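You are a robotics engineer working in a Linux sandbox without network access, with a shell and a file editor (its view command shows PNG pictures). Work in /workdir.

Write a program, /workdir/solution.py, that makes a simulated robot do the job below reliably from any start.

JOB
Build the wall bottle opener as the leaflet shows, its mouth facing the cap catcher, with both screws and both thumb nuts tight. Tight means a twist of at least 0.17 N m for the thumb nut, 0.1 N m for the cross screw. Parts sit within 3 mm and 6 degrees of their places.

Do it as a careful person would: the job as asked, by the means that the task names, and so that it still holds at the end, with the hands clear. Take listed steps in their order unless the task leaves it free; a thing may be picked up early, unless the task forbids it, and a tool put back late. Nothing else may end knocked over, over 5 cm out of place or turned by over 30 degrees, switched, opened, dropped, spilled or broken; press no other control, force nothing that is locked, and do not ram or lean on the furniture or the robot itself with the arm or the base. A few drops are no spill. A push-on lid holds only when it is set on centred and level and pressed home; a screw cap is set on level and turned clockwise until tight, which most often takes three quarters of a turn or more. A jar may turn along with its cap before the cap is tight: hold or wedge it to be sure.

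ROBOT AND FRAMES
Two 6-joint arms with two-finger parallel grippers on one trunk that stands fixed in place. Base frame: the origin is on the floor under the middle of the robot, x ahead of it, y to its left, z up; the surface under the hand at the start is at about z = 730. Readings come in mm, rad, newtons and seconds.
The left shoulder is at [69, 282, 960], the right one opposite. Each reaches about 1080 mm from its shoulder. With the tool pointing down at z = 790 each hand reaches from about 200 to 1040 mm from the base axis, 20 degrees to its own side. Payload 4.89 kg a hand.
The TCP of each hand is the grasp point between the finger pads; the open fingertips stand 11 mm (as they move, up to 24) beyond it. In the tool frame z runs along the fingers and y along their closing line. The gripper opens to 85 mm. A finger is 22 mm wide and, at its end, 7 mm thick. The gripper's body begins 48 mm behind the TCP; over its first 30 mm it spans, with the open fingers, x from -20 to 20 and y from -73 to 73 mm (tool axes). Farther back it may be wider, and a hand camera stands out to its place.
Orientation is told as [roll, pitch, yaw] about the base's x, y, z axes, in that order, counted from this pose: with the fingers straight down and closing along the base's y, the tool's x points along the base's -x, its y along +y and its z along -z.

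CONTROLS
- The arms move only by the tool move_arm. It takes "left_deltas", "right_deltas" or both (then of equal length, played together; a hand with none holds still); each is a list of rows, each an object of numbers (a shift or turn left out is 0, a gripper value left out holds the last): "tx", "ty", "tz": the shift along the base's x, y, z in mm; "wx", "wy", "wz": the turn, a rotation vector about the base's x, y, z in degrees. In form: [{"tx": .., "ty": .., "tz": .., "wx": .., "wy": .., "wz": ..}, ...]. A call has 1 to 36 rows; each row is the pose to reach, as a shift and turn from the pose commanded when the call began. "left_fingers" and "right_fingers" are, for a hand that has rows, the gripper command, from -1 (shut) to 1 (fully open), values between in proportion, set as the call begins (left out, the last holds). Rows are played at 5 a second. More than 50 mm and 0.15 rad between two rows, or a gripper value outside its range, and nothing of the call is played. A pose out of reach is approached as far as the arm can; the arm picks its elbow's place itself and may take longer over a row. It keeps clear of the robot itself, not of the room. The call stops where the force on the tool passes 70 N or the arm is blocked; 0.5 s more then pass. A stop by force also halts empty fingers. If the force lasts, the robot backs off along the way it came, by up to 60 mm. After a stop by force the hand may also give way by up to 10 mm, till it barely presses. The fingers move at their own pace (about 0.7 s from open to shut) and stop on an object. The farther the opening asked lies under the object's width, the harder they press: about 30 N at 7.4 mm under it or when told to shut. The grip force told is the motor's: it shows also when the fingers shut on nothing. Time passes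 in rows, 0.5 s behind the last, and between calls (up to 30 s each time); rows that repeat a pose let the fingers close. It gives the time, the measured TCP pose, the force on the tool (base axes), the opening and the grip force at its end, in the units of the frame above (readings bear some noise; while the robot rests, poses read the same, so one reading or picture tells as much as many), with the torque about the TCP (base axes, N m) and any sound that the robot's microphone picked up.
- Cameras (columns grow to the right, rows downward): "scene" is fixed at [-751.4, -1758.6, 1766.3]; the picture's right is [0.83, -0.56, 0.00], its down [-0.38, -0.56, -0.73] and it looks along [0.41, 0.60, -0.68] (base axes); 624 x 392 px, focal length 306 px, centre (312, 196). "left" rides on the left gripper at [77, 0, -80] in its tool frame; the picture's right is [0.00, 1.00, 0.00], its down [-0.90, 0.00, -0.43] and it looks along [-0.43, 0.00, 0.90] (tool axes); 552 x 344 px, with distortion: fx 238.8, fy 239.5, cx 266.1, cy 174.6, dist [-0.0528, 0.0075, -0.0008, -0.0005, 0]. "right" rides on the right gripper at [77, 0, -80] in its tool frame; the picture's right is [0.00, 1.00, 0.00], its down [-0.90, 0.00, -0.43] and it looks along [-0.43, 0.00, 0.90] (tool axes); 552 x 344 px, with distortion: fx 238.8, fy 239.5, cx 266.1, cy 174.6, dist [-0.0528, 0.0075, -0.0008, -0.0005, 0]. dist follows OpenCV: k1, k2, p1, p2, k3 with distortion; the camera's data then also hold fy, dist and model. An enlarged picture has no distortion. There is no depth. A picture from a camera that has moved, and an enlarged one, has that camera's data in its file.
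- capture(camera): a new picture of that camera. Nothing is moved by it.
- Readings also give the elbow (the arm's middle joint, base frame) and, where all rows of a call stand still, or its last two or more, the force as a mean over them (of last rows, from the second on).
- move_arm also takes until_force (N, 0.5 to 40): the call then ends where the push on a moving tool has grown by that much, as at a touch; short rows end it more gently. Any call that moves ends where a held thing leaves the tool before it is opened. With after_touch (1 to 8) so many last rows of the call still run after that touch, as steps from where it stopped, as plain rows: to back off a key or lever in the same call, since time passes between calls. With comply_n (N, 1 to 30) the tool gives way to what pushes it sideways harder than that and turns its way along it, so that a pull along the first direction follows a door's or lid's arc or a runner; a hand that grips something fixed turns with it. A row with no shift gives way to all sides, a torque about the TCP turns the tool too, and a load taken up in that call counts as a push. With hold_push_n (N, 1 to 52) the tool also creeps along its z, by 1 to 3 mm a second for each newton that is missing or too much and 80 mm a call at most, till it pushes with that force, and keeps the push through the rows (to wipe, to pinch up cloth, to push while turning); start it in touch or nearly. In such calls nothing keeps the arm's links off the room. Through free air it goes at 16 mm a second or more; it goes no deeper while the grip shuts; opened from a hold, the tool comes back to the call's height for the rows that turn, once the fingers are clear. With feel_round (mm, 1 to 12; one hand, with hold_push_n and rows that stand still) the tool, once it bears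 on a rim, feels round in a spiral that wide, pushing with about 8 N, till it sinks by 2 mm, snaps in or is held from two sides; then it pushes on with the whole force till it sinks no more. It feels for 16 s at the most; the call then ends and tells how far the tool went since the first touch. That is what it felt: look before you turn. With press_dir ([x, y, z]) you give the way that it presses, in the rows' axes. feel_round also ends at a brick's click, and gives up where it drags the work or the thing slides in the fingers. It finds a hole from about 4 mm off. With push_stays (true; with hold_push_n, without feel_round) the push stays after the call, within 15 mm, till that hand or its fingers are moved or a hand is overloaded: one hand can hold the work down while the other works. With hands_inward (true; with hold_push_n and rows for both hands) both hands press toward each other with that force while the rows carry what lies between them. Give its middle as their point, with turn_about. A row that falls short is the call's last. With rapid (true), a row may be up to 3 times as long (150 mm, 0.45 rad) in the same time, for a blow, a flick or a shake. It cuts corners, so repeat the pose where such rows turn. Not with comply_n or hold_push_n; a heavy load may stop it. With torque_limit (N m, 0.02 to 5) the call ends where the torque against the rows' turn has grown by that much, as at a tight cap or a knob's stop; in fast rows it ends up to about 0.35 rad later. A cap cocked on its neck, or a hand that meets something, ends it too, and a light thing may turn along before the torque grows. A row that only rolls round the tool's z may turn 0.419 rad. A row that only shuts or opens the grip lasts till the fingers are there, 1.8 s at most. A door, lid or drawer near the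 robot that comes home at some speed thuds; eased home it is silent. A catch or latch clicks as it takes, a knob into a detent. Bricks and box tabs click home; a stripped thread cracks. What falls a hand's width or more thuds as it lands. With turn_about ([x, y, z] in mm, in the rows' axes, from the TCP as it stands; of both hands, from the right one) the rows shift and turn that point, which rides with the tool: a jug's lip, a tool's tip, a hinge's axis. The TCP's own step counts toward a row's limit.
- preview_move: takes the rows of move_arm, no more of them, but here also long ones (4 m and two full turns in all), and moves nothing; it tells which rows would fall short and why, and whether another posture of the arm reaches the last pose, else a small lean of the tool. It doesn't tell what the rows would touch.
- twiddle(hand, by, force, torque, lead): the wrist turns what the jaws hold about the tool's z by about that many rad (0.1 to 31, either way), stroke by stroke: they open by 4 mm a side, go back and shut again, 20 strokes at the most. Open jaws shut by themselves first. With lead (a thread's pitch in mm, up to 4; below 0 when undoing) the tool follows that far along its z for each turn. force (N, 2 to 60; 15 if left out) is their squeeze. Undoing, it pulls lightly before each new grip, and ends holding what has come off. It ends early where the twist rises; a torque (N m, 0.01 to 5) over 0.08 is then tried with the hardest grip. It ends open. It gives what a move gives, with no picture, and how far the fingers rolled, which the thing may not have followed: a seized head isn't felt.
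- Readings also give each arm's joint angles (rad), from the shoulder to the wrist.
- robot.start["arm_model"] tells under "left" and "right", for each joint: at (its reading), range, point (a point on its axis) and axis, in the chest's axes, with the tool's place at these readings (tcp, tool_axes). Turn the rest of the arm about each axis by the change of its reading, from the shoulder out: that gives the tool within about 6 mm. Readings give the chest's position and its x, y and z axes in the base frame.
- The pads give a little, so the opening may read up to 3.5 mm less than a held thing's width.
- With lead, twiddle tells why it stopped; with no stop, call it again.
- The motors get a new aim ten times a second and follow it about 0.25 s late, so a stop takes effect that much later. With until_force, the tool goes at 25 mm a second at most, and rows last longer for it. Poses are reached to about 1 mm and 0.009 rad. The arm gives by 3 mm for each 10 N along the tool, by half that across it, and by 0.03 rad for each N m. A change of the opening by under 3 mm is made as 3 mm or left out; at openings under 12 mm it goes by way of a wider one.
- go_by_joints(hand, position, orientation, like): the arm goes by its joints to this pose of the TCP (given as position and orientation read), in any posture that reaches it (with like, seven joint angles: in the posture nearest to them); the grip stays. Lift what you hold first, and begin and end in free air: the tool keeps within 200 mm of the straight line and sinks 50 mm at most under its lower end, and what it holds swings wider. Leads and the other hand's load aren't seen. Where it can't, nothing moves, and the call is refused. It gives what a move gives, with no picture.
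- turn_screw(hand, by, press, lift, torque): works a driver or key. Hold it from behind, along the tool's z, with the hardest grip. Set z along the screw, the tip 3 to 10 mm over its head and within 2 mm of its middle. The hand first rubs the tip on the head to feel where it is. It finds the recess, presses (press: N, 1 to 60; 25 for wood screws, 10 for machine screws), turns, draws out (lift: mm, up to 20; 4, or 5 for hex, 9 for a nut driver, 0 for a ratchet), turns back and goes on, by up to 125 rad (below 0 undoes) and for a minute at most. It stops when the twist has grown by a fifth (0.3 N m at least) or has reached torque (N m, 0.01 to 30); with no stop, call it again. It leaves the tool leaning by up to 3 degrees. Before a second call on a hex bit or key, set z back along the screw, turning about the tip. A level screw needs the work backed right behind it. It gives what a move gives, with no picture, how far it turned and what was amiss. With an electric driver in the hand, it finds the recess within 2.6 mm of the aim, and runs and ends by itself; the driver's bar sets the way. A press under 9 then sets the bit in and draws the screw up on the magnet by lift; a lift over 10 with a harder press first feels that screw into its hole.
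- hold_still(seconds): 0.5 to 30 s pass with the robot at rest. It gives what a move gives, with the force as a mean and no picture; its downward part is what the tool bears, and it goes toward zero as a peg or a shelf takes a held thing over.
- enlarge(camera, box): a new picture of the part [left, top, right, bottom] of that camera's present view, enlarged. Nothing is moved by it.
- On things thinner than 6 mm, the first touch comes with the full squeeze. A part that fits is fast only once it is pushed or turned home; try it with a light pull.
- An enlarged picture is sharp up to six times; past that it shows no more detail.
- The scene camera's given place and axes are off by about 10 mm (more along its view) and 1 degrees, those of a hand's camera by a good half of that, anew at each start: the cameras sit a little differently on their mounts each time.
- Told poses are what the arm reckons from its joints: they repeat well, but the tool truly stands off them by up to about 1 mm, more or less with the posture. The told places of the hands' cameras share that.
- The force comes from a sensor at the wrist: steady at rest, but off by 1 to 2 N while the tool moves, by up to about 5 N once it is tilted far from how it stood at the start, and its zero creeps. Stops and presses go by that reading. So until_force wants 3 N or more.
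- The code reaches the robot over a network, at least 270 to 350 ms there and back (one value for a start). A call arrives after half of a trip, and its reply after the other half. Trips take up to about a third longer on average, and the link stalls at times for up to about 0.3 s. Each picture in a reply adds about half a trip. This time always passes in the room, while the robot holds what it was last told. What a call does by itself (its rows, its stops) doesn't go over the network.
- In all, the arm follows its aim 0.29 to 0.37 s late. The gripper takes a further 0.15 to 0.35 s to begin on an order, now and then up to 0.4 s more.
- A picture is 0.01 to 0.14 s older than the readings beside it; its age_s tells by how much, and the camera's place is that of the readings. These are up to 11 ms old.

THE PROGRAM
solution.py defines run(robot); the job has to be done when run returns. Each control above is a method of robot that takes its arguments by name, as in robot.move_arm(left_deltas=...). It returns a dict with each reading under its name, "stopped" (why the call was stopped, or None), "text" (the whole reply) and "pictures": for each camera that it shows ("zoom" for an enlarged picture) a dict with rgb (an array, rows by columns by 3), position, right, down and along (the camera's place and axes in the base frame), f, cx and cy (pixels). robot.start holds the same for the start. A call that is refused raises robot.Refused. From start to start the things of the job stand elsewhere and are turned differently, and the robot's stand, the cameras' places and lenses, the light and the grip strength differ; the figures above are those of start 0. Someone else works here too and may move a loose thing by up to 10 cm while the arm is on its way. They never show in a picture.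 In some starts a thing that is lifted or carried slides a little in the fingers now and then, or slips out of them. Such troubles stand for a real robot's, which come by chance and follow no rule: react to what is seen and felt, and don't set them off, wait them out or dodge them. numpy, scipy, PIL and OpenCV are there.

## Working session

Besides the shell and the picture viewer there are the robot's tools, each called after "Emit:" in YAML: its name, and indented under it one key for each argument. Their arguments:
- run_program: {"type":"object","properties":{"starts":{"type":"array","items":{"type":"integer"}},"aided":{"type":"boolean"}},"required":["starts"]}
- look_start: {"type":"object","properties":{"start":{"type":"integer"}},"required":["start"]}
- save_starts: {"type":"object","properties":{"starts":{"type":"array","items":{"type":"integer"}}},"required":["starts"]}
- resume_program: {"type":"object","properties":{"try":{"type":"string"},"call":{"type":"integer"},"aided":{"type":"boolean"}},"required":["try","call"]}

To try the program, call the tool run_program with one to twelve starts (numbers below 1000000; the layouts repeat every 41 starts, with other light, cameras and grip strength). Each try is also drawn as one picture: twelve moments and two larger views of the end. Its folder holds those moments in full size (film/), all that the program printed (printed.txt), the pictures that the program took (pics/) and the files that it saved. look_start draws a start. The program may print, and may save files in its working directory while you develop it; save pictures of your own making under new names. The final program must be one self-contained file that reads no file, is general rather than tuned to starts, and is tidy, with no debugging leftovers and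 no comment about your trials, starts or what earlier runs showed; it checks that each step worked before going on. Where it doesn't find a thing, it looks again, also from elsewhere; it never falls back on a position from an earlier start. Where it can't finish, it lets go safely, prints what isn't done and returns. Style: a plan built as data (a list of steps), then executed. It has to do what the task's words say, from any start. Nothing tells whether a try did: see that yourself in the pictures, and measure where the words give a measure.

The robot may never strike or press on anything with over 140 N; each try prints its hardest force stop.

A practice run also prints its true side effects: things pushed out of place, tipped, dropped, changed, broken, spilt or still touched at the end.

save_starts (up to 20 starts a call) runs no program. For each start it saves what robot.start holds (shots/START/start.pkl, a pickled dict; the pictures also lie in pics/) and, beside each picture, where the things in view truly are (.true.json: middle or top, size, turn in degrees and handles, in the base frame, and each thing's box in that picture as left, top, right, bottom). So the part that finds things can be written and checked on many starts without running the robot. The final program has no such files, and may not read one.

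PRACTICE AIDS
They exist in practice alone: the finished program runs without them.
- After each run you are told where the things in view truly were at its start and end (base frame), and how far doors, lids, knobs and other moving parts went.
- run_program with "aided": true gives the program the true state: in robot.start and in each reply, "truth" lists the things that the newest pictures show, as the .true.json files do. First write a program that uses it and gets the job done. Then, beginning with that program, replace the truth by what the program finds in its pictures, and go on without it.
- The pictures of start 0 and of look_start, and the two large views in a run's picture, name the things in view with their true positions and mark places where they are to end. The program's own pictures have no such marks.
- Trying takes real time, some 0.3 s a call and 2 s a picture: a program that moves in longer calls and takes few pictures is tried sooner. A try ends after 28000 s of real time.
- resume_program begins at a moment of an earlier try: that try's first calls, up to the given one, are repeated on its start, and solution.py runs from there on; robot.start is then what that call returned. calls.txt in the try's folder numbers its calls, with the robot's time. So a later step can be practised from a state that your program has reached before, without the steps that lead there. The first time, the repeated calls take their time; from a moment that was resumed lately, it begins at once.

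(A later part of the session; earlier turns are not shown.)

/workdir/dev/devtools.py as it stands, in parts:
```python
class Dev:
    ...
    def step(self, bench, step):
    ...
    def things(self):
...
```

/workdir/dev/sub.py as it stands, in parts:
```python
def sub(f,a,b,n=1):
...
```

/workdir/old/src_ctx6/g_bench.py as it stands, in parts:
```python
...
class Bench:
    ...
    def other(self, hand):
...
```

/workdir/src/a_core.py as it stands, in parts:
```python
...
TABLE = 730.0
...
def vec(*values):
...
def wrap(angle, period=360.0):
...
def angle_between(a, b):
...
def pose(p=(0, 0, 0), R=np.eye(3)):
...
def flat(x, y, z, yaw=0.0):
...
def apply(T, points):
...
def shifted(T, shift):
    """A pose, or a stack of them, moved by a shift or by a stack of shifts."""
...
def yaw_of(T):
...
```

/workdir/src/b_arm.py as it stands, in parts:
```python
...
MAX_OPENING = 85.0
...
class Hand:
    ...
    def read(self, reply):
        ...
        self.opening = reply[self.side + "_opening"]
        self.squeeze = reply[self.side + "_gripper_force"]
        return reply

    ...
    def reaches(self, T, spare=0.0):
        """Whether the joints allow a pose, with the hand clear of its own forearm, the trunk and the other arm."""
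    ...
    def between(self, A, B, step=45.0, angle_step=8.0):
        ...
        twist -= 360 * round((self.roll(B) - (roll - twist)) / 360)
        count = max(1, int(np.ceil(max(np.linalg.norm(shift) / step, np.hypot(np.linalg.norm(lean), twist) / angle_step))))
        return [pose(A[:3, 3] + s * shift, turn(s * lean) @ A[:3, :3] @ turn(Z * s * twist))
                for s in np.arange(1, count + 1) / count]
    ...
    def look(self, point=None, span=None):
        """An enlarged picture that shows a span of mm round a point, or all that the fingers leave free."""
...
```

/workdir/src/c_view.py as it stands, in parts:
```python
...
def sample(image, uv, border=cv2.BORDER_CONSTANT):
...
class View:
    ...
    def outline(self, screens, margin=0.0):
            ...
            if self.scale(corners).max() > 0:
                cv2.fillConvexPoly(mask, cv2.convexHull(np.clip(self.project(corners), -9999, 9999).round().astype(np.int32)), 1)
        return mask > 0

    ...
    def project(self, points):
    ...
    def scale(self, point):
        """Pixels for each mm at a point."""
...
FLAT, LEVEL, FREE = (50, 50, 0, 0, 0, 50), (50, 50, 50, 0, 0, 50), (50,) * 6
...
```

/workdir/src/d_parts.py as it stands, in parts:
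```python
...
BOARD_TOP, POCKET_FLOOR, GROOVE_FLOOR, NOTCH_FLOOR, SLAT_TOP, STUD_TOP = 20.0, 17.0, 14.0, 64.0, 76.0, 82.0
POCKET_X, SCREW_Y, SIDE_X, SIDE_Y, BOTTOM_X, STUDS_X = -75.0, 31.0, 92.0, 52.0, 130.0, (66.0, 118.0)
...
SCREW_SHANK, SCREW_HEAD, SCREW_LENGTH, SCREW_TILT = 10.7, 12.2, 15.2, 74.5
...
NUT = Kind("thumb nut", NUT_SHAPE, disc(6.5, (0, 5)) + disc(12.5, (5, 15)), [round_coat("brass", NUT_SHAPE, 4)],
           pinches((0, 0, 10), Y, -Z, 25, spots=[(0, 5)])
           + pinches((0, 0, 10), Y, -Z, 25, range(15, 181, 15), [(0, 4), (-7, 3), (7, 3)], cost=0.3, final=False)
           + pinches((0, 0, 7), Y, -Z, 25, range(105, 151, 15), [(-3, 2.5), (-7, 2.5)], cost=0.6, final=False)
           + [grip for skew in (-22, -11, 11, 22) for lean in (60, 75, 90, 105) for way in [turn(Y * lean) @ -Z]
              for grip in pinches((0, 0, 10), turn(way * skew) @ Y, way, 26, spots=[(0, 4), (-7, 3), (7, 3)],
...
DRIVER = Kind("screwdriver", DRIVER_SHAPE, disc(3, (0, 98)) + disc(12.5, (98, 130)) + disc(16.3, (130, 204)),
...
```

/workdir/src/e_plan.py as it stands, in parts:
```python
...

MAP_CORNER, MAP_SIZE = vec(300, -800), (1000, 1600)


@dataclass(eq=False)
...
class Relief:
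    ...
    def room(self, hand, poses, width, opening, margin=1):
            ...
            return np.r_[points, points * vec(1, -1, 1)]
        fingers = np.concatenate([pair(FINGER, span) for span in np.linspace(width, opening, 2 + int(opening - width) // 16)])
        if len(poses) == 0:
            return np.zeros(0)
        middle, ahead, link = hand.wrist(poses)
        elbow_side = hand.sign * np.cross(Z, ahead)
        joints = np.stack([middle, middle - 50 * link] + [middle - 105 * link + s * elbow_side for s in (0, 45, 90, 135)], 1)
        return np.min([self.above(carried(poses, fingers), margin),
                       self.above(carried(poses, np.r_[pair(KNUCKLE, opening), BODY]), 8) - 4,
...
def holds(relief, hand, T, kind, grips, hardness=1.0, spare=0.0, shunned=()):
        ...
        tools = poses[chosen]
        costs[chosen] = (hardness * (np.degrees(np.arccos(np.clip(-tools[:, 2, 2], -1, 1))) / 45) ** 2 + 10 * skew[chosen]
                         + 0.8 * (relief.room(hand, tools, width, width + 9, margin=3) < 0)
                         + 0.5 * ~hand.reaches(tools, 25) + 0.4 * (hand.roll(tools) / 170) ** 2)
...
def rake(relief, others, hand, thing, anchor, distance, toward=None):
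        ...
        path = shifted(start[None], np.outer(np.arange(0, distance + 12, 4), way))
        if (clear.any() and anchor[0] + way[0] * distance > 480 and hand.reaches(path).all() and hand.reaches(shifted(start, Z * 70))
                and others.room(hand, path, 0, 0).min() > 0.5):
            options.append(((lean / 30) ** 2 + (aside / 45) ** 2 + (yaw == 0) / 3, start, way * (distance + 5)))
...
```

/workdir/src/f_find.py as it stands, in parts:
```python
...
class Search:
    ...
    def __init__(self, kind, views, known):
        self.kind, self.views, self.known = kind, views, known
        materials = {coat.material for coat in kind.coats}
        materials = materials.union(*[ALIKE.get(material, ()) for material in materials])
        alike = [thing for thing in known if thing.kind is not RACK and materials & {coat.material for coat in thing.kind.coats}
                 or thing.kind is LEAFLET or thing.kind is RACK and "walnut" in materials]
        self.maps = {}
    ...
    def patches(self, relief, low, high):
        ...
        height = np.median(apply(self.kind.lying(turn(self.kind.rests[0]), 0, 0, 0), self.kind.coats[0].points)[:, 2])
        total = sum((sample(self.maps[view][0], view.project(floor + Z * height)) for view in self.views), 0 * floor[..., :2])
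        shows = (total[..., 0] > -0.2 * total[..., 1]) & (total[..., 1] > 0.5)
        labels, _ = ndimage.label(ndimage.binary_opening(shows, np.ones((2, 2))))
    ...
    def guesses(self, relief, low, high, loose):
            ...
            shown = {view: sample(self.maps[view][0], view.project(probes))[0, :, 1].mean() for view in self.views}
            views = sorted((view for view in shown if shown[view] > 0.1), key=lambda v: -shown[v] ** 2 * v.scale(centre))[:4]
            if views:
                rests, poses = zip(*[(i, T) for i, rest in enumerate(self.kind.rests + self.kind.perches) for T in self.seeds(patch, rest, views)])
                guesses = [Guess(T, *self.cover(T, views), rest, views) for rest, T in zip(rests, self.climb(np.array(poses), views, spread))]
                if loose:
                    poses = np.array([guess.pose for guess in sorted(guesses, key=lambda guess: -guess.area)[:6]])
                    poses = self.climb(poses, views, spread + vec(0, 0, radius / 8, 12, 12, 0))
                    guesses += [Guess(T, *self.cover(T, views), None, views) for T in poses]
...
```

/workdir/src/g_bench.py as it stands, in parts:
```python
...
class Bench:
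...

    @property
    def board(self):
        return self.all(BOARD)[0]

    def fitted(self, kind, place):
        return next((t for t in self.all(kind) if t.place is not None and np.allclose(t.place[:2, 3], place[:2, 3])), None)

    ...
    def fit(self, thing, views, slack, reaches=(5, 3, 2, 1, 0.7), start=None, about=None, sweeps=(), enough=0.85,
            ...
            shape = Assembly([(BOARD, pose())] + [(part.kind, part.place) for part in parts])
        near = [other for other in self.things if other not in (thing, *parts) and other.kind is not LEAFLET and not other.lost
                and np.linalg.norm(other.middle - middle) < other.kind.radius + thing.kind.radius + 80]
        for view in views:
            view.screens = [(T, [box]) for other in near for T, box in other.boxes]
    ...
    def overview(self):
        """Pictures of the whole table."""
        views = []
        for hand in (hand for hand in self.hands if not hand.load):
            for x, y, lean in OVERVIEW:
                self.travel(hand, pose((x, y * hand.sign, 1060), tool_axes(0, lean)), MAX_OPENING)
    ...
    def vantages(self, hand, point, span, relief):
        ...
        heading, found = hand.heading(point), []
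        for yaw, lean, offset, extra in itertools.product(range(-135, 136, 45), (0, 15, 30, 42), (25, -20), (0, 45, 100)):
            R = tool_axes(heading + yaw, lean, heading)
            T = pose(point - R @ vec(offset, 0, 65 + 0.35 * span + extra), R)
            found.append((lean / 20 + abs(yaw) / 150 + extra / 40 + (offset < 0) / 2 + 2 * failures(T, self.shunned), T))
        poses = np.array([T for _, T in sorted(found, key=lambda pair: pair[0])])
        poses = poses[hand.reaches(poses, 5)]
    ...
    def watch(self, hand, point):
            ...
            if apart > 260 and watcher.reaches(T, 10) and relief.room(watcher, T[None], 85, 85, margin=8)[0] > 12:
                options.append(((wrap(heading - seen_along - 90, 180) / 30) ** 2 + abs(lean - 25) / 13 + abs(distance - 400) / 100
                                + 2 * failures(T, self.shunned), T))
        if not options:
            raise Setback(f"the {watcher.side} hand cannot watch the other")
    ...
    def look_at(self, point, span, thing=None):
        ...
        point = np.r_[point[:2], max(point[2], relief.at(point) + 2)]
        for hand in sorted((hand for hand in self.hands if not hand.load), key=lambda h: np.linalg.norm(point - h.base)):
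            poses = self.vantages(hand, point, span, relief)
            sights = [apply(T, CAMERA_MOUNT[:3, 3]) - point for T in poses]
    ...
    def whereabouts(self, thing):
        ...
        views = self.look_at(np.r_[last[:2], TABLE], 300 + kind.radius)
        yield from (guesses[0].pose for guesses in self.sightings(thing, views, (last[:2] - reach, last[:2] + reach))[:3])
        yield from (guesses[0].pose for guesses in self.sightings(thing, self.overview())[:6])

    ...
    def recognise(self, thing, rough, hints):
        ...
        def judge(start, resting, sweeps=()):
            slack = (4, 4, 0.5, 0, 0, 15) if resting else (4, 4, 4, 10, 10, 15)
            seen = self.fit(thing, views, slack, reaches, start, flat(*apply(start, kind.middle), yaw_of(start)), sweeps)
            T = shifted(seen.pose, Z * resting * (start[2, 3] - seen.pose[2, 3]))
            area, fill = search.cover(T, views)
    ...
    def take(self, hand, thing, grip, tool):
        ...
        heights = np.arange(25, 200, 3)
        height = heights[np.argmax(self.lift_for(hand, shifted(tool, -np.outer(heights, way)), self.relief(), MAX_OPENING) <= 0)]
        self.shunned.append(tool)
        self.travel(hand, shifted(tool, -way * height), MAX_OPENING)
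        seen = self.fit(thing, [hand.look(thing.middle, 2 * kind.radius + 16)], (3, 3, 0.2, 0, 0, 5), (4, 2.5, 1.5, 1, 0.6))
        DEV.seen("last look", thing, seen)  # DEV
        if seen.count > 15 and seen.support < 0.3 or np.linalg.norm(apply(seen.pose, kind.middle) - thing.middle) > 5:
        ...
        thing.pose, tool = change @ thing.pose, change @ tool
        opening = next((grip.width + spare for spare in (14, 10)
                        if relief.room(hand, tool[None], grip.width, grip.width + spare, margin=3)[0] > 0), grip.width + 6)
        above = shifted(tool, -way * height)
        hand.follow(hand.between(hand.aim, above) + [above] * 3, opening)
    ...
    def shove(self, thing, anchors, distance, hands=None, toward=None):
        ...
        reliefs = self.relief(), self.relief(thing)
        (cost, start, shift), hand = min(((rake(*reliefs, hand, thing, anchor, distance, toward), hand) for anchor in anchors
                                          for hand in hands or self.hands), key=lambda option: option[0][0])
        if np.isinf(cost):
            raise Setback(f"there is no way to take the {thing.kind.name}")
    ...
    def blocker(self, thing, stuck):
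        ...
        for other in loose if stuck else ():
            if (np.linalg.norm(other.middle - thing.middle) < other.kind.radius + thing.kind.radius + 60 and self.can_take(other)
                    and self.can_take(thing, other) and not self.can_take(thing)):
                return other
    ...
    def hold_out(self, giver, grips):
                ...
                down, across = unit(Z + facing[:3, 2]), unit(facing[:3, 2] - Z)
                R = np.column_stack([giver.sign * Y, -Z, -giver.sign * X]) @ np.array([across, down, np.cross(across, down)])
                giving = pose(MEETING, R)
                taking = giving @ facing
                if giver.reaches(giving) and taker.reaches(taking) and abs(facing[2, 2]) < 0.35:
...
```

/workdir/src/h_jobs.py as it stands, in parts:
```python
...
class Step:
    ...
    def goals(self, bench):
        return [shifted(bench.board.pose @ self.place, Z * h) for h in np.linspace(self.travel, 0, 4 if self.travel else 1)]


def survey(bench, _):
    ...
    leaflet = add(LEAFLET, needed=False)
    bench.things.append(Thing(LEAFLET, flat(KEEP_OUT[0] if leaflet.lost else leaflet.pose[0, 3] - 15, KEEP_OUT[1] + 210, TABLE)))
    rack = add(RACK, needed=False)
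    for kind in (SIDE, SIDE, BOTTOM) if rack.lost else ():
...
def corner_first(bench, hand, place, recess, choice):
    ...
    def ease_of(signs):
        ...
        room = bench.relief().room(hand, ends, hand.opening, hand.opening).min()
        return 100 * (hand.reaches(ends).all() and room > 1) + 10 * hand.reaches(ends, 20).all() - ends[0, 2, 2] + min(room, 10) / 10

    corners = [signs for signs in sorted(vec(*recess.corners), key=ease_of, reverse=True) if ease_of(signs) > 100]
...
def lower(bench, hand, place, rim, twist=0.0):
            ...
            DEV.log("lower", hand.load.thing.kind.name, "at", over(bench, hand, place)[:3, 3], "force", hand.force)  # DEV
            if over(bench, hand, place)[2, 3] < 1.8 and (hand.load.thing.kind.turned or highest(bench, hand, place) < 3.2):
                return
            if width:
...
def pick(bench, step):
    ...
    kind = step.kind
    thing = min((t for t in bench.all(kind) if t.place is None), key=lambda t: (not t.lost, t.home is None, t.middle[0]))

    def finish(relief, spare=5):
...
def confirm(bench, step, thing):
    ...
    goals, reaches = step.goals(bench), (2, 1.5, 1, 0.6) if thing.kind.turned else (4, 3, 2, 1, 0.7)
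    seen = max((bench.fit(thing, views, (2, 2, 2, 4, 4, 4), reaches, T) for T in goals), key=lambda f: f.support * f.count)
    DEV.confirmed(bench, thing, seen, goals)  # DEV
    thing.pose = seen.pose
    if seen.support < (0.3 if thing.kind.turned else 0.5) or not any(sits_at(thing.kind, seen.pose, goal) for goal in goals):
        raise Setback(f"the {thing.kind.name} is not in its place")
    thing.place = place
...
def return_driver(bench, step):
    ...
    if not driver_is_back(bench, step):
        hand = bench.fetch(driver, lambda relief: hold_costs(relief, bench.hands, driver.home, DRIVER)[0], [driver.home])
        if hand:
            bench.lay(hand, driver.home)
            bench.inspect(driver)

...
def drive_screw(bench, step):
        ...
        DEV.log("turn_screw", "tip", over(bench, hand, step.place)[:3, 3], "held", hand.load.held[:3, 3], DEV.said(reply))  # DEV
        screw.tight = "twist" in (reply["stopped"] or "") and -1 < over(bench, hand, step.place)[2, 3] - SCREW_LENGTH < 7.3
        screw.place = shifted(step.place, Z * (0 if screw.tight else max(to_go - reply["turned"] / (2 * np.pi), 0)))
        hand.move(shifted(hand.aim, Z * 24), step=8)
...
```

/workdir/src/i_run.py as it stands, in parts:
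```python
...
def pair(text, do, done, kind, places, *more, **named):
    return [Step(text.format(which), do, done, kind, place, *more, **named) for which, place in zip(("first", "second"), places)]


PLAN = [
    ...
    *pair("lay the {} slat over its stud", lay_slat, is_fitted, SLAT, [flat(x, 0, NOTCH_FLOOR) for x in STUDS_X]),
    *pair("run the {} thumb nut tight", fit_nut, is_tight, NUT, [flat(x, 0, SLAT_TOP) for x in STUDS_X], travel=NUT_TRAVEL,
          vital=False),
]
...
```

```bash
cd /workdir && sed -n 140,340p src/c_view.py
```

```text
        ray = self.rays(pixels)
        return self.eye + ray * (z - self.eye[2]) / ray[..., 2:]

    def scale(self, point):
        """Pixels for each mm at a point."""
        return self.f / apply(inv(self.frame), point)[..., 2]

    def sees(self, points, border=3):
        uv = self.project(points)
        seen = np.all((uv > border) & (uv < vec(*self.rgb.shape[1::-1]) - 1 - border), axis=1)
        for T, boxes in [(self.tool, self.finger_boxes)] + self.screens:
            seen &= ~hidden(apply(inv(T), points), apply(inv(T), self.eye), boxes)
        return seen

    def steps(self, uv, normal, reach):
        """How strongly the colour changes along each normal, for offsets within the reach."""
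        offsets = np.arange(-np.ceil(reach) - 1, np.ceil(reach) + 1.1, 0.5)
        line = uv[:, None] + normal[:, None] * offsets[None, :, None]
        tangent = normal[:, None, ::-1] * vec(1, -1)
        tones = sum(sample(self.tone, line + k * tangent, cv2.BORDER_REPLICATE) for k in (-1.5, 0, 1.5)) / 3
        change = (tones[:, 2:] - tones[:, :-2]) / ndimage.uniform_filter1d(tones, 25, axis=1, mode="nearest")[:, 1:-1]
        grey = change.mean(2, keepdims=True)
        return offsets[1:-1], np.sqrt(grey[..., 0] ** 2 + 6 * ((change - grey) ** 2).mean(2))


class Shape:
    """The edges of a rigid thing, in its own frame, and the boxes that hide them."""

    def __init__(self, bevel=0.0):
        self.bevel = bevel
        self.rows = np.zeros((0, 4, 3))
        self.boxes = []

    def line(self, a, b, face_a=Z, face_b=Z, spacing=2.5, inset=1.0):
        a, b = vec(*a), vec(*b)
        length = np.linalg.norm(b - a)
        at = np.linspace(inset, length - inset, max(2, int(length / spacing)))
        self.rows = np.r_[self.rows, [[a + s * unit(b - a), unit(b - a), face_a, face_b] for s in at]]

    def ring(self, centre, radius, count=20, face=Z):
        spokes = [along(a) for a in np.arange(count) * 360 / count]
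        self.rows = np.r_[self.rows, [[centre + radius * s, np.cross(Z, s), face, face] for s in spokes]]

    def rim(self, x, y, z):
        corners = [(x[0], y[0], z), (x[1], y[0], z), (x[1], y[1], z), (x[0], y[1], z)]
        for a, b in zip(corners, corners[1:] + corners[:1]):
            self.line(a, b)

    def solid(self, x, y, z, foot=True):
        """The twelve edges of a box, or the eight above its foot."""
        box = block(x, y, z)
        self.boxes.append(box + [[0.2], [-0.2]])
        for axis, i, j in itertools.product(range(3), (0, 1), (0, 1)):
            u, v = (axis + 1) % 3, (axis + 2) % 3
            a, b = box.copy()
            a[u] = b[u] = box[i, u]
            a[v] = b[v] = box[j, v]
            if foot or b[2] > box[0, 2]:
                self.line(a, b, np.eye(3)[u] * (2 * i - 1), np.eye(3)[v] * (2 * j - 1))

    def edges(self, eye):
        """The points and directions of the edges that show from an eye."""
        points, tangents, face_a, face_b = self.rows.transpose(1, 0, 2)
        a, b = dot(unit(eye - points), face_a), dot(unit(eye - points), face_b)
        shows = (np.maximum(a, b) > 0.05) & ~hidden(points, eye, self.boxes)
        share = np.where(np.minimum(a, b) > 0, 0.5, (a > b) == (a + b > 0))[:, None]
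        cut = self.bevel * (dot(face_a, face_b) < 0.5)[:, None] * (share * face_a + (1 - share) * face_b)
        return (points - cut)[shows], tangents[shows]


class Round:
    """The edges of a turned thing, from its outline: (radius, height) from the foot up. Rings are further circles, as
    (radius, height, the way their face looks)."""

    def __init__(self, outline, rings=(), spacing=1.0):
        self.outline, self.spacing = np.array(outline, float), spacing
        slope = unit(np.diff(self.outline, axis=0))
        self.normals = slope[:, ::-1] * vec(1, -1)
        circles = [(*self.outline[i + 1], self.normals[i], self.normals[i + 1])
                   for i in range(len(slope) - 1) if slope[i] @ slope[i + 1] < 0.85]
        circles += [(r, z, vec(*face), vec(*face)) for r, z, face in rings]
        self.rows = np.array([[r * s + z * Z, np.cross(Z, s), a[0] * s + a[1] * Z, b[0] * s + b[1] * Z]
                              for r, z, a, b in circles
                              for s in map(along, np.linspace(0, 360, max(10, int(6 * r / spacing)), endpoint=False))])

    def edges(self, eye):
        points, tangents, face_a, face_b = self.rows.transpose(1, 0, 2)
        sight = unit(eye - points)
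        shows = np.maximum(dot(sight, face_a), dot(sight, face_b)) > 0.05
        points, tangents = [points[shows]], [tangents[shows]]
        for a, b, (out, up) in zip(self.outline, self.outline[1:], self.normals):
            length = np.linalg.norm(b - a)
            cosine = (a[0] * out - (eye[2] - a[1]) * up) / max(out * np.hypot(*eye[:2]), 1e-9)
            if abs(cosine) < 1 and length > 1.5 * self.spacing:
                for sign in (-1, 1):
                    spoke = along(heading_of(eye) + sign * np.degrees(np.arccos(cosine)))
                    ends = np.array([r * spoke + z * Z for r, z in (a, b)])
                    count = int(length / self.spacing * 1.5)
                    points.append(ends[0] + np.outer((np.arange(count) + 0.5) / count, ends[1] - ends[0]))
                    tangents.append(np.tile(unit(ends[1] - ends[0]), (count, 1)))
        points, tangents = np.concatenate(points), np.concatenate(tangents)
        path = points[:, None] + unit(eye - points)[:, None] * (self.spacing * np.arange(1, 25))[:, None]
        radius = np.interp(path[..., 2], *self.outline.T[::-1], left=0, right=0)
        shows = ~np.any(np.hypot(path[..., 0], path[..., 1]) < radius - 0.3, axis=1)
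        return points[shows], tangents[shows]


class Assembly:
    """The edges of things that are fitted together, as far as they do not hide each other. Members are pairs of a kind and
    its place."""

    def __init__(self, members):
        self.members = members

    def edges(self, eye):
        shown = []
        for kind, place in self.members:
            points, tangents = kind.shape.edges(apply(inv(place), eye))
            points, tangents = apply(place, points), tangents @ place[:3, :3].T
            covered = np.zeros(len(points), bool)
            for other, back in ((other, inv(T)) for other, T in self.members if T is not place):
                covered |= hidden(apply(back, points), apply(back, eye), [box for _, box in other.bulk])
            shown.append((points[~covered], tangents[~covered]))
        return map(np.concatenate, zip(*shown))


def nudge(T, delta):
    return T @ pose(delta[:3], turn(delta[3:]))


def match_edges(view, shape, T, reach):
    """Finds the picture's edge across each edge point of the shape, within so many mm."""
    points, tangents = shape.edges(apply(inv(T), view.eye))
    seen = view.sees(apply(T, points))
    points, tangents = points[seen], tangents[seen]
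    if len(points) == 0:
        return points, np.zeros((0, 2)), np.zeros(0), np.zeros(0)
    uv = view.project(apply(T, points))
    normal = unit(view.project(apply(T, points + 0.2 * tangents)) - uv)[:, ::-1] * vec(1, -1)
    reach = max(reach * view.scale(apply(T, points.mean(0))), 2.0)
    offsets, step = view.steps(uv, normal, reach)
    peaks = (step[:, 1:-1] >= step[:, :-2]) & (step[:, 1:-1] > step[:, 2:])
    worth = np.sqrt(step[:, 1:-1]) * peaks * np.exp(-(offsets[1:-1] / reach) ** 2)
    best, row = worth.argmax(1) + 1, np.arange(len(uv))
    before, peak, after = step[row, best - 1], step[row, best], step[row, best + 1]
    offset = offsets[best] + 0.25 * (after - before) / np.maximum(2 * peak - before - after, 1e-6)
    weight = np.clip((peak - 0.012) / 0.05, 0, 1) * peaks[row, best - 1]
    return points, normal, (uv * normal).sum(1) + offset * (weight > 0), weight


@dataclass
class Fit:
    pose: np.ndarray
    support: float
    count: int


FLAT, LEVEL, FREE = (50, 50, 0, 0, 0, 50), (50, 50, 50, 0, 0, 50), (50,) * 6


def fit(views, shape, start, slack=FLAT, reaches=(5, 3, 2, 1, 0.7), about=None, lens_slack=(0,) * 6):
    """Moves a shape till its edges lie on the pictures' edges. Slack is the likely error of the start along and about
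    the axes of a frame, the shape's own if none is given; with lens_slack the camera's place on its hand is found too."""
    about = start if about is None else about
    inner = inv(about) @ start
    sigma = vec(*slack, *lens_slack)
    free = np.flatnonzero(sigma)
    frames = [view.frame for view in views]
    delta = np.zeros(12)

    def placed(d):
        return nudge(about, d[:6]) @ inner

    def misses(d, matches):
        out, T = [], placed(d)
        for view, frame, (points, normal, target, _) in zip(views, frames, matches):
            view.frame = nudge(frame, d[6:]) if any(lens_slack) else frame
            out.append((view.project(apply(T, points)) * normal).sum(1) - target)
        return np.concatenate(out)

    for reach in reaches:
        matches = [match_edges(view, shape, placed(delta), reach) for view in views]
        weight = np.concatenate([m[3] for m in matches])
        if len(weight) < 8:
            return Fit(start, 0.0, 0)
        pixel = np.concatenate([np.full(len(m[3]), view.scale(start[:3, 3])) for view, m in zip(views, matches)])
        slope = np.column_stack([misses(delta + 0.01 * np.eye(12)[i], matches) for i in free])
        miss = misses(delta, matches)
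        slope = (slope - miss[:, None]) / 0.01
        change = np.zeros(len(free))
        for width in (1.0, 0.6, 0.4, 0.3, 0.3):
            trust = weight / (1 + ((miss + slope @ change) / np.maximum(width * reach * pixel, 0.5)) ** 2) ** 2
            trust /= np.maximum(pixel / 3, 1) ** 2
            normal_matrix = slope.T @ (slope * trust[:, None]) + np.diag(sigma[free] ** -2.0)
            change = -np.linalg.solve(normal_matrix, slope.T @ (trust * miss) + delta[free] / sigma[free] ** 2)
        delta[free] += change
        miss = misses(delta, matches)
    agrees = np.abs(miss) < np.maximum(0.5 * reaches[-1] * pixel, 0.9)
    return Fit(placed(delta), float(np.mean(agrees * np.minimum(2 * weight, 1))), len(miss))
```

```bash
cd /workdir && rm -rf old/src_ctx9b && cp -r src old/src_ctx9b && python3 - <<'E'
exec(open('/workdir/dev/sub.py').read())
sub('c','''FLAT, LEVEL, FREE = (50, 50, 0, 0, 0, 50), (50, 50, 50, 0, 0, 50), (50,) * 6


def fit(views, shape, start, slack=FLAT, reaches=(5, 3, 2, 1, 0.7), about=None, lens_slack=(0,) * 6):''','''def fit(views, shape, start, slack, reaches, about, lens_slack=(0,) * 6):''')
sub('c','''    the axes of a frame, the shape's own if none is given; with lens_slack the camera's place on its hand is found too."""
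    about = start if about is None else about
''','''    the axes of a frame; with lens_slack the camera's place on its hand is found too."""
''')
sub('b','''        self.squeeze = reply[self.side + "_gripper_force"]
''','')
sub('f','self.kind, self.views, self.known = kind, views, known','self.kind, self.views = kind, views')
sub('b','''        count = max(1, int(np.ceil(max(np.linalg.norm(shift) / step, np.hypot(np.linalg.norm(lean), twist) / angle_step))))
''','''        angle = np.hypot(np.linalg.norm(lean), twist)
        count = max(1, int(np.ceil(max(np.linalg.norm(shift) / step, angle / angle_step))))
''')
sub('c','''                cv2.fillConvexPoly(mask, cv2.convexHull(np.clip(self.project(corners), -9999, 9999).round().astype(np.int32)), 1)
''','''                pixels = np.clip(self.project(corners), -9999, 9999).round().astype(np.int32)
                cv2.fillConvexPoly(mask, cv2.convexHull(pixels), 1)
''')
sub('e','''        fingers = np.concatenate([pair(FINGER, span) for span in np.linspace(width, opening, 2 + int(opening - width) // 16)])
        if len(poses) == 0:
            return np.zeros(0)
''','''
        if len(poses) == 0:
            return np.zeros(0)
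        spans = np.linspace(width, opening, 2 + int(opening - width) // 16)
        fingers = np.concatenate([pair(FINGER, span) for span in spans])
''')
sub('e','''        joints = np.stack([middle, middle - 50 * link] + [middle - 105 * link + s * elbow_side for s in (0, 45, 90, 135)], 1)
''','''        forearm_end = [middle - 105 * link + s * elbow_side for s in (0, 45, 90, 135)]
        joints = np.stack([middle, middle - 50 * link] + forearm_end, 1)
''')
sub('e','''        costs[chosen] = (hardness * (np.degrees(np.arccos(np.clip(-tools[:, 2, 2], -1, 1))) / 45) ** 2 + 10 * skew[chosen]
''','''        lean = np.degrees(np.arccos(np.clip(-tools[:, 2, 2], -1, 1)))
        costs[chosen] = (hardness * (lean / 45) ** 2 + 10 * skew[chosen]
''')
sub('e','''        if (clear.any() and anchor[0] + way[0] * distance > 480 and hand.reaches(path).all() and hand.reaches(shifted(start, Z * 70))
                and others.room(hand, path, 0, 0).min() > 0.5):''','''        if (clear.any() and anchor[0] + way[0] * distance > NEAREST_X and hand.reaches(path).all()
                and hand.reaches(shifted(start, Z * 70)) and others.room(hand, path, 0, 0).min() > 0.5):''')
sub('e','''MAP_CORNER, MAP_SIZE = vec(300, -800), (1000, 1600)
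''','''MAP_CORNER, MAP_SIZE = vec(300, -800), (1000, 1600)
NEAREST_X = 480.0
''')
sub('f','''        alike = [thing for thing in known if thing.kind is not RACK and materials & {coat.material for coat in thing.kind.coats}
                 or thing.kind is LEAFLET or thing.kind is RACK and "walnut" in materials]''','''        alike = [thing for thing in known if thing.kind is LEAFLET
                 or materials & ({"walnut"} if thing.kind is RACK else {coat.material for coat in thing.kind.coats})]''')
sub('f','''        total = sum((sample(self.maps[view][0], view.project(floor + Z * height)) for view in self.views), 0 * floor[..., :2])
''','''        total = np.zeros(x.shape + (2,))
        for view in self.views:
            total += sample(self.maps[view][0], view.project(floor + Z * height))
''')
sub('f','''            views = sorted((view for view in shown if shown[view] > 0.1), key=lambda v: -shown[v] ** 2 * v.scale(centre))[:4]
''','''            views = [view for view in shown if shown[view] > 0.1]
            views = sorted(views, key=lambda view: -shown[view] ** 2 * view.scale(centre))[:4]
''')
sub('f','''                rests, poses = zip(*[(i, T) for i, rest in enumerate(self.kind.rests + self.kind.perches) for T in self.seeds(patch, rest, views)])
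                guesses = [Guess(T, *self.cover(T, views), rest, views) for rest, T in zip(rests, self.climb(np.array(poses), views, spread))]
''','''                rests, poses = zip(*[(i, T) for i, rest in enumerate(self.kind.rests + self.kind.perches)
                                     for T in self.seeds(patch, rest, views)])
                poses = self.climb(np.array(poses), views, spread)
                guesses = [Guess(T, *self.cover(T, views), rest, views) for rest, T in zip(rests, poses)]
''')
sub('g','''        return next((t for t in self.all(kind) if t.place is not None and np.allclose(t.place[:2, 3], place[:2, 3])), None)''','''        return next((thing for thing in self.all(kind)
                     if thing.place is not None and np.allclose(thing.place[:2, 3], place[:2, 3])), None)''')
sub('g','''        near = [other for other in self.things if other not in (thing, *parts) and other.kind is not LEAFLET and not other.lost
                and np.linalg.norm(other.middle - middle) < other.kind.radius + thing.kind.radius + 80]''','''        near = [other for other in self.things
                if other not in (thing, *parts) and other.kind is not LEAFLET and not other.lost
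                and np.linalg.norm(other.middle - middle) < other.kind.radius + thing.kind.radius + 80]''')
sub('g','''        for yaw, lean, offset, extra in itertools.product(range(-135, 136, 45), (0, 15, 30, 42), (25, -20), (0, 45, 100)):
''','''        yaws, leans = range(-135, 136, 45), (0, 15, 30, 42)
        for yaw, lean, offset, extra in itertools.product(yaws, leans, (25, -20), (0, 45, 100)):
''')
sub('g','''            found.append((lean / 20 + abs(yaw) / 150 + extra / 40 + (offset < 0) / 2 + 2 * failures(T, self.shunned), T))
''','''            cost = lean / 20 + abs(yaw) / 150 + extra / 40 + (offset < 0) / 2
            found.append((cost + 2 * failures(T, self.shunned), T))
''')
sub('g','''                options.append(((wrap(heading - seen_along - 90, 180) / 30) ** 2 + abs(lean - 25) / 13 + abs(distance - 400) / 100
                                + 2 * failures(T, self.shunned), T))
''','''                cost = (wrap(heading - seen_along - 90, 180) / 30) ** 2 + abs(lean - 25) / 13 + abs(distance - 400) / 100
                options.append((cost + 2 * failures(T, self.shunned), T))
'''.replace("cost = (wrap(heading - seen_along - 90, 180) / 30) ** 2 + abs","askew = wrap(heading - seen_along - 90, 180)\n                cost = (askew / 30) ** 2 + abs"))
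sub('g','''        for hand in sorted((hand for hand in self.hands if not hand.load), key=lambda h: np.linalg.norm(point - h.base)):
''','''        for hand in sorted(self.empty_hands, key=lambda hand: np.linalg.norm(point - hand.base)):
''')
sub('g','''        for hand in (hand for hand in self.hands if not hand.load):
''','''        for hand in self.empty_hands:
''')
sub('g','''    def fitted(self, kind, place):''','''    @property
    def empty_hands(self):
        return [hand for hand in self.hands if not hand.load]

    def fitted(self, kind, place):''')
sub('g','''                views = []
                for T in (next((T for T, s in zip(poses, sights) if angle_between(s, sights[0]) > 34), poses[-1]), poses[0]):
''','''                views, aside = [], (T for T, sight in zip(poses, sights) if angle_between(sight, sights[0]) > 34)
                for T in (next(aside, poses[-1]), poses[0]):
''')
sub('g','''        yield from (guesses[0].pose for guesses in self.sightings(thing, views, (last[:2] - reach, last[:2] + reach))[:3])
''','''        round_about = last[:2] - reach, last[:2] + reach
        yield from (guesses[0].pose for guesses in self.sightings(thing, views, round_about)[:3])
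''')
sub('g','''            seen = self.fit(thing, views, slack, reaches, start, flat(*apply(start, kind.middle), yaw_of(start)), sweeps)
''','''            about = flat(*apply(start, kind.middle), yaw_of(start))
            seen = self.fit(thing, views, slack, reaches, start, about, sweeps)
''')
sub('g','''        height = heights[np.argmax(self.lift_for(hand, shifted(tool, -np.outer(heights, way)), self.relief(), MAX_OPENING) <= 0)]
''','''        lifts = self.lift_for(hand, shifted(tool, -np.outer(heights, way)), self.relief(), MAX_OPENING)
        height = heights[np.argmax(lifts <= 0)]
''')
sub('g','''        seen = self.fit(thing, [hand.look(thing.middle, 2 * kind.radius + 16)], (3, 3, 0.2, 0, 0, 5), (4, 2.5, 1.5, 1, 0.6))
''','''        view = hand.look(thing.middle, 2 * kind.radius + 16)
        seen = self.fit(thing, [view], (3, 3, 0.2, 0, 0, 5), (4, 2.5, 1.5, 1, 0.6))
''')
sub('g','''        opening = next((grip.width + spare for spare in (14, 10)
                        if relief.room(hand, tool[None], grip.width, grip.width + spare, margin=3)[0] > 0), grip.width + 6)
''','''        opening = next((span for span in (grip.width + 14, grip.width + 10)
                        if relief.room(hand, tool[None], grip.width, span, margin=3)[0] > 0), grip.width + 6)
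''')
sub('g','''        (cost, start, shift), hand = min(((rake(*reliefs, hand, thing, anchor, distance, toward), hand) for anchor in anchors
                                          for hand in hands or self.hands), key=lambda option: option[0][0])
''','''        options = [(*rake(*reliefs, hand, thing, anchor, distance, toward), hand)
                   for anchor in anchors for hand in hands or self.hands]
        cost, start, shift, hand = min(options, key=lambda option: option[0])
''')
sub('g','''            if (np.linalg.norm(other.middle - thing.middle) < other.kind.radius + thing.kind.radius + 60 and self.can_take(other)
                    and self.can_take(thing, other) and not self.can_take(thing)):''','''            if (np.linalg.norm(other.middle - thing.middle) < other.kind.radius + thing.kind.radius + 60
                    and self.can_take(other) and self.can_take(thing, other) and not self.can_take(thing)):''')
sub('g','''                R = np.column_stack([giver.sign * Y, -Z, -giver.sign * X]) @ np.array([across, down, np.cross(across, down)])
                giving = pose(MEETING, R)
''','''                in_tool = np.array([across, down, np.cross(across, down)])
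                giving = pose(MEETING, np.column_stack([giver.sign * Y, -Z, -giver.sign * X]) @ in_tool)
''')
sub('h','''        return [shifted(bench.board.pose @ self.place, Z * h) for h in np.linspace(self.travel, 0, 4 if self.travel else 1)]
''','''        heights = np.linspace(self.travel, 0, 4 if self.travel else 1)
        return [shifted(bench.board.pose @ self.place, Z * height) for height in heights]
''')
sub('h','''    bench.things.append(Thing(LEAFLET, flat(KEEP_OUT[0] if leaflet.lost else leaflet.pose[0, 3] - 15, KEEP_OUT[1] + 210, TABLE)))
''','''    front = KEEP_OUT[0] if leaflet.lost else leaflet.pose[0, 3] - 15
    bench.things.append(Thing(LEAFLET, flat(front, KEEP_OUT[1] + 210, TABLE)))
''')
sub('h','''        return 100 * (hand.reaches(ends).all() and room > 1) + 10 * hand.reaches(ends, 20).all() - ends[0, 2, 2] + min(room, 10) / 10
''','''        possible = hand.reaches(ends).all() and room > 1
        return 100 * possible + 10 * hand.reaches(ends, 20).all() - ends[0, 2, 2] + min(room, 10) / 10
''')
sub('h','''            if over(bench, hand, place)[2, 3] < 1.8 and (hand.load.thing.kind.turned or highest(bench, hand, place) < 3.2):
''','''            down = over(bench, hand, place)[2, 3] < 1.8
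            if down and (hand.load.thing.kind.turned or highest(bench, hand, place) < 3.2):
''')
sub('h','''    thing = min((t for t in bench.all(kind) if t.place is None), key=lambda t: (not t.lost, t.home is None, t.middle[0]))
''','''    loose = [thing for thing in bench.all(kind) if thing.place is None]
    thing = min(loose, key=lambda thing: (not thing.lost, thing.home is None, thing.middle[0]))
''')
sub('h','''    seen = max((bench.fit(thing, views, (2, 2, 2, 4, 4, 4), reaches, T) for T in goals), key=lambda f: f.support * f.count)
''','''    fits = [bench.fit(thing, views, (2, 2, 2, 4, 4, 4), reaches, goal) for goal in goals]
    seen = max(fits, key=lambda seen: seen.support * seen.count)
''')
sub('h','''    if seen.support < (0.3 if thing.kind.turned else 0.5) or not any(sits_at(thing.kind, seen.pose, goal) for goal in goals):
''','''    shows = seen.support >= (0.3 if thing.kind.turned else 0.5)
    if not (shows and any(sits_at(thing.kind, seen.pose, goal) for goal in goals)):
''')
sub('h','''        hand = bench.fetch(driver, lambda relief: hold_costs(relief, bench.hands, driver.home, DRIVER)[0], [driver.home])
        if hand:
            bench.lay(hand, driver.home)
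''','''        home = driver.home
        hand = bench.fetch(driver, lambda relief: hold_costs(relief, bench.hands, home, DRIVER)[0], [home])
        if hand:
            bench.lay(hand, home)
''')
sub('h','''        screw.tight = "twist" in (reply["stopped"] or "") and -1 < over(bench, hand, step.place)[2, 3] - SCREW_LENGTH < 7.3
''','''        above_head = over(bench, hand, step.place)[2, 3] - SCREW_LENGTH
        screw.tight = "twist" in (reply["stopped"] or "") and -2.5 < above_head < 7.3
''')
sub('i','''    return [Step(text.format(which), do, done, kind, place, *more, **named) for which, place in zip(("first", "second"), places)]
''','''    return [Step(text.format(which), do, done, kind, place, *more, **named)
            for which, place in zip(("first", "second"), places)]
''')
sub('i','''    *pair("run the {} thumb nut tight", fit_nut, is_tight, NUT, [flat(x, 0, SLAT_TOP) for x in STUDS_X], travel=NUT_TRAVEL,
          vital=False),''','''    *pair("run the {} thumb nut tight", fit_nut, is_tight, NUT, [flat(x, 0, SLAT_TOP) for x in STUDS_X],
          travel=NUT_TRAVEL, vital=False),''')
E
grep -h "turn_screw tip" runs/02[5-7]*/log.txt | grep twist | sed 's/.*tip \[//; s/\].*//' | awk '{print $3}' | sort -n | tr '\n' ' '; grep -n "fit(" src/*.py | grep -v "self.fit\|bench.fit\|def \|DEV"
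```

```text
13.95 14.21 14.69 14.69 14.76 15.4 15.53 15.6 15.75 15.76 15.76 15.77 15.82 15.84 15.87 15.9 15.9 16.01 16.05 16.07 16.1 16.14 16.17 16.18 16.21 16.25 16.27 16.29 16.34 16.35 16.48 16.5 16.53 16.54 16.55 16.65 16.66 16.68 16.73 16.75 16.76 16.77 16.78 16.83 16.85 16.87 16.92 16.95 16.98 17.02 17.11 17.24 17.25 17.63 17.68 17.77 17.98 18.02 18.13 18.23 18.33 18.66 19.02 19.24 19.83 19.87 20.06 20.39 21.42 21.62 src/g_bench.py:170:        best = fit(views, shape, start, slack, reaches, about, **options)
src/g_bench.py:174:                    other = fit(views, shape, nudge(about, change) @ inv(about) @ start, slack, reaches, about)
```

```bash
cd /workdir; for f in src/*.py; do awk 'length>120 && !/# DEV$/ {print FILENAME":"NR": "length}' $f; done; wc src/*.py
```

```text
src/b_arm.py:142: 126
src/c_view.py:96: 122
src/c_view.py:249: 123
src/d_parts.py:83: 123
src/d_parts.py:91: 122
src/d_parts.py:123: 124
src/d_parts.py:188: 121
src/d_parts.py:189: 121
src/d_parts.py:246: 125
src/d_parts.py:258: 133
src/d_parts.py:265: 126
src/d_parts.py:279: 122
src/d_parts.py:281: 124
src/d_parts.py:283: 121
src/d_parts.py:285: 129
src/d_parts.py:290: 142
src/e_plan.py:13: 122
src/e_plan.py:111: 127
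src/e_plan.py:149: 121
src/e_plan.py:167: 122
src/f_find.py:13: 124
src/f_find.py:67: 122
src/g_bench.py:153: 158
src/g_bench.py:181: 122
src/g_bench.py:214: 123
src/g_bench.py:262: 124
src/g_bench.py:293: 122
src/g_bench.py:468: 127
src/g_bench.py:498: 122
src/g_bench.py:516: 122
src/g_bench.py:517: 121
src/g_bench.py:539: 122
src/g_bench.py:573: 124
src/g_bench.py:605: 121
src/g_bench.py:612: 122
src/h_jobs.py:14: 122
src/h_jobs.py:15: 127
src/h_jobs.py:152: 122
src/h_jobs.py:198: 121
src/h_jobs.py:257: 121
src/h_jobs.py:315: 122
   100    312   2608 src/a_core.py
   171   1073   8977 src/b_arm.py
   335   2246  17232 src/c_view.py
   293   2206  16310 src/d_parts.py
   183   1282   9736 src/e_plan.py
   124    886   7497 src/f_find.py
   624   4334  35395 src/g_bench.py
   462   2523  20591 src/h_jobs.py
    78    431   3763 src/i_run.py
  2370  15293 122109 total
```

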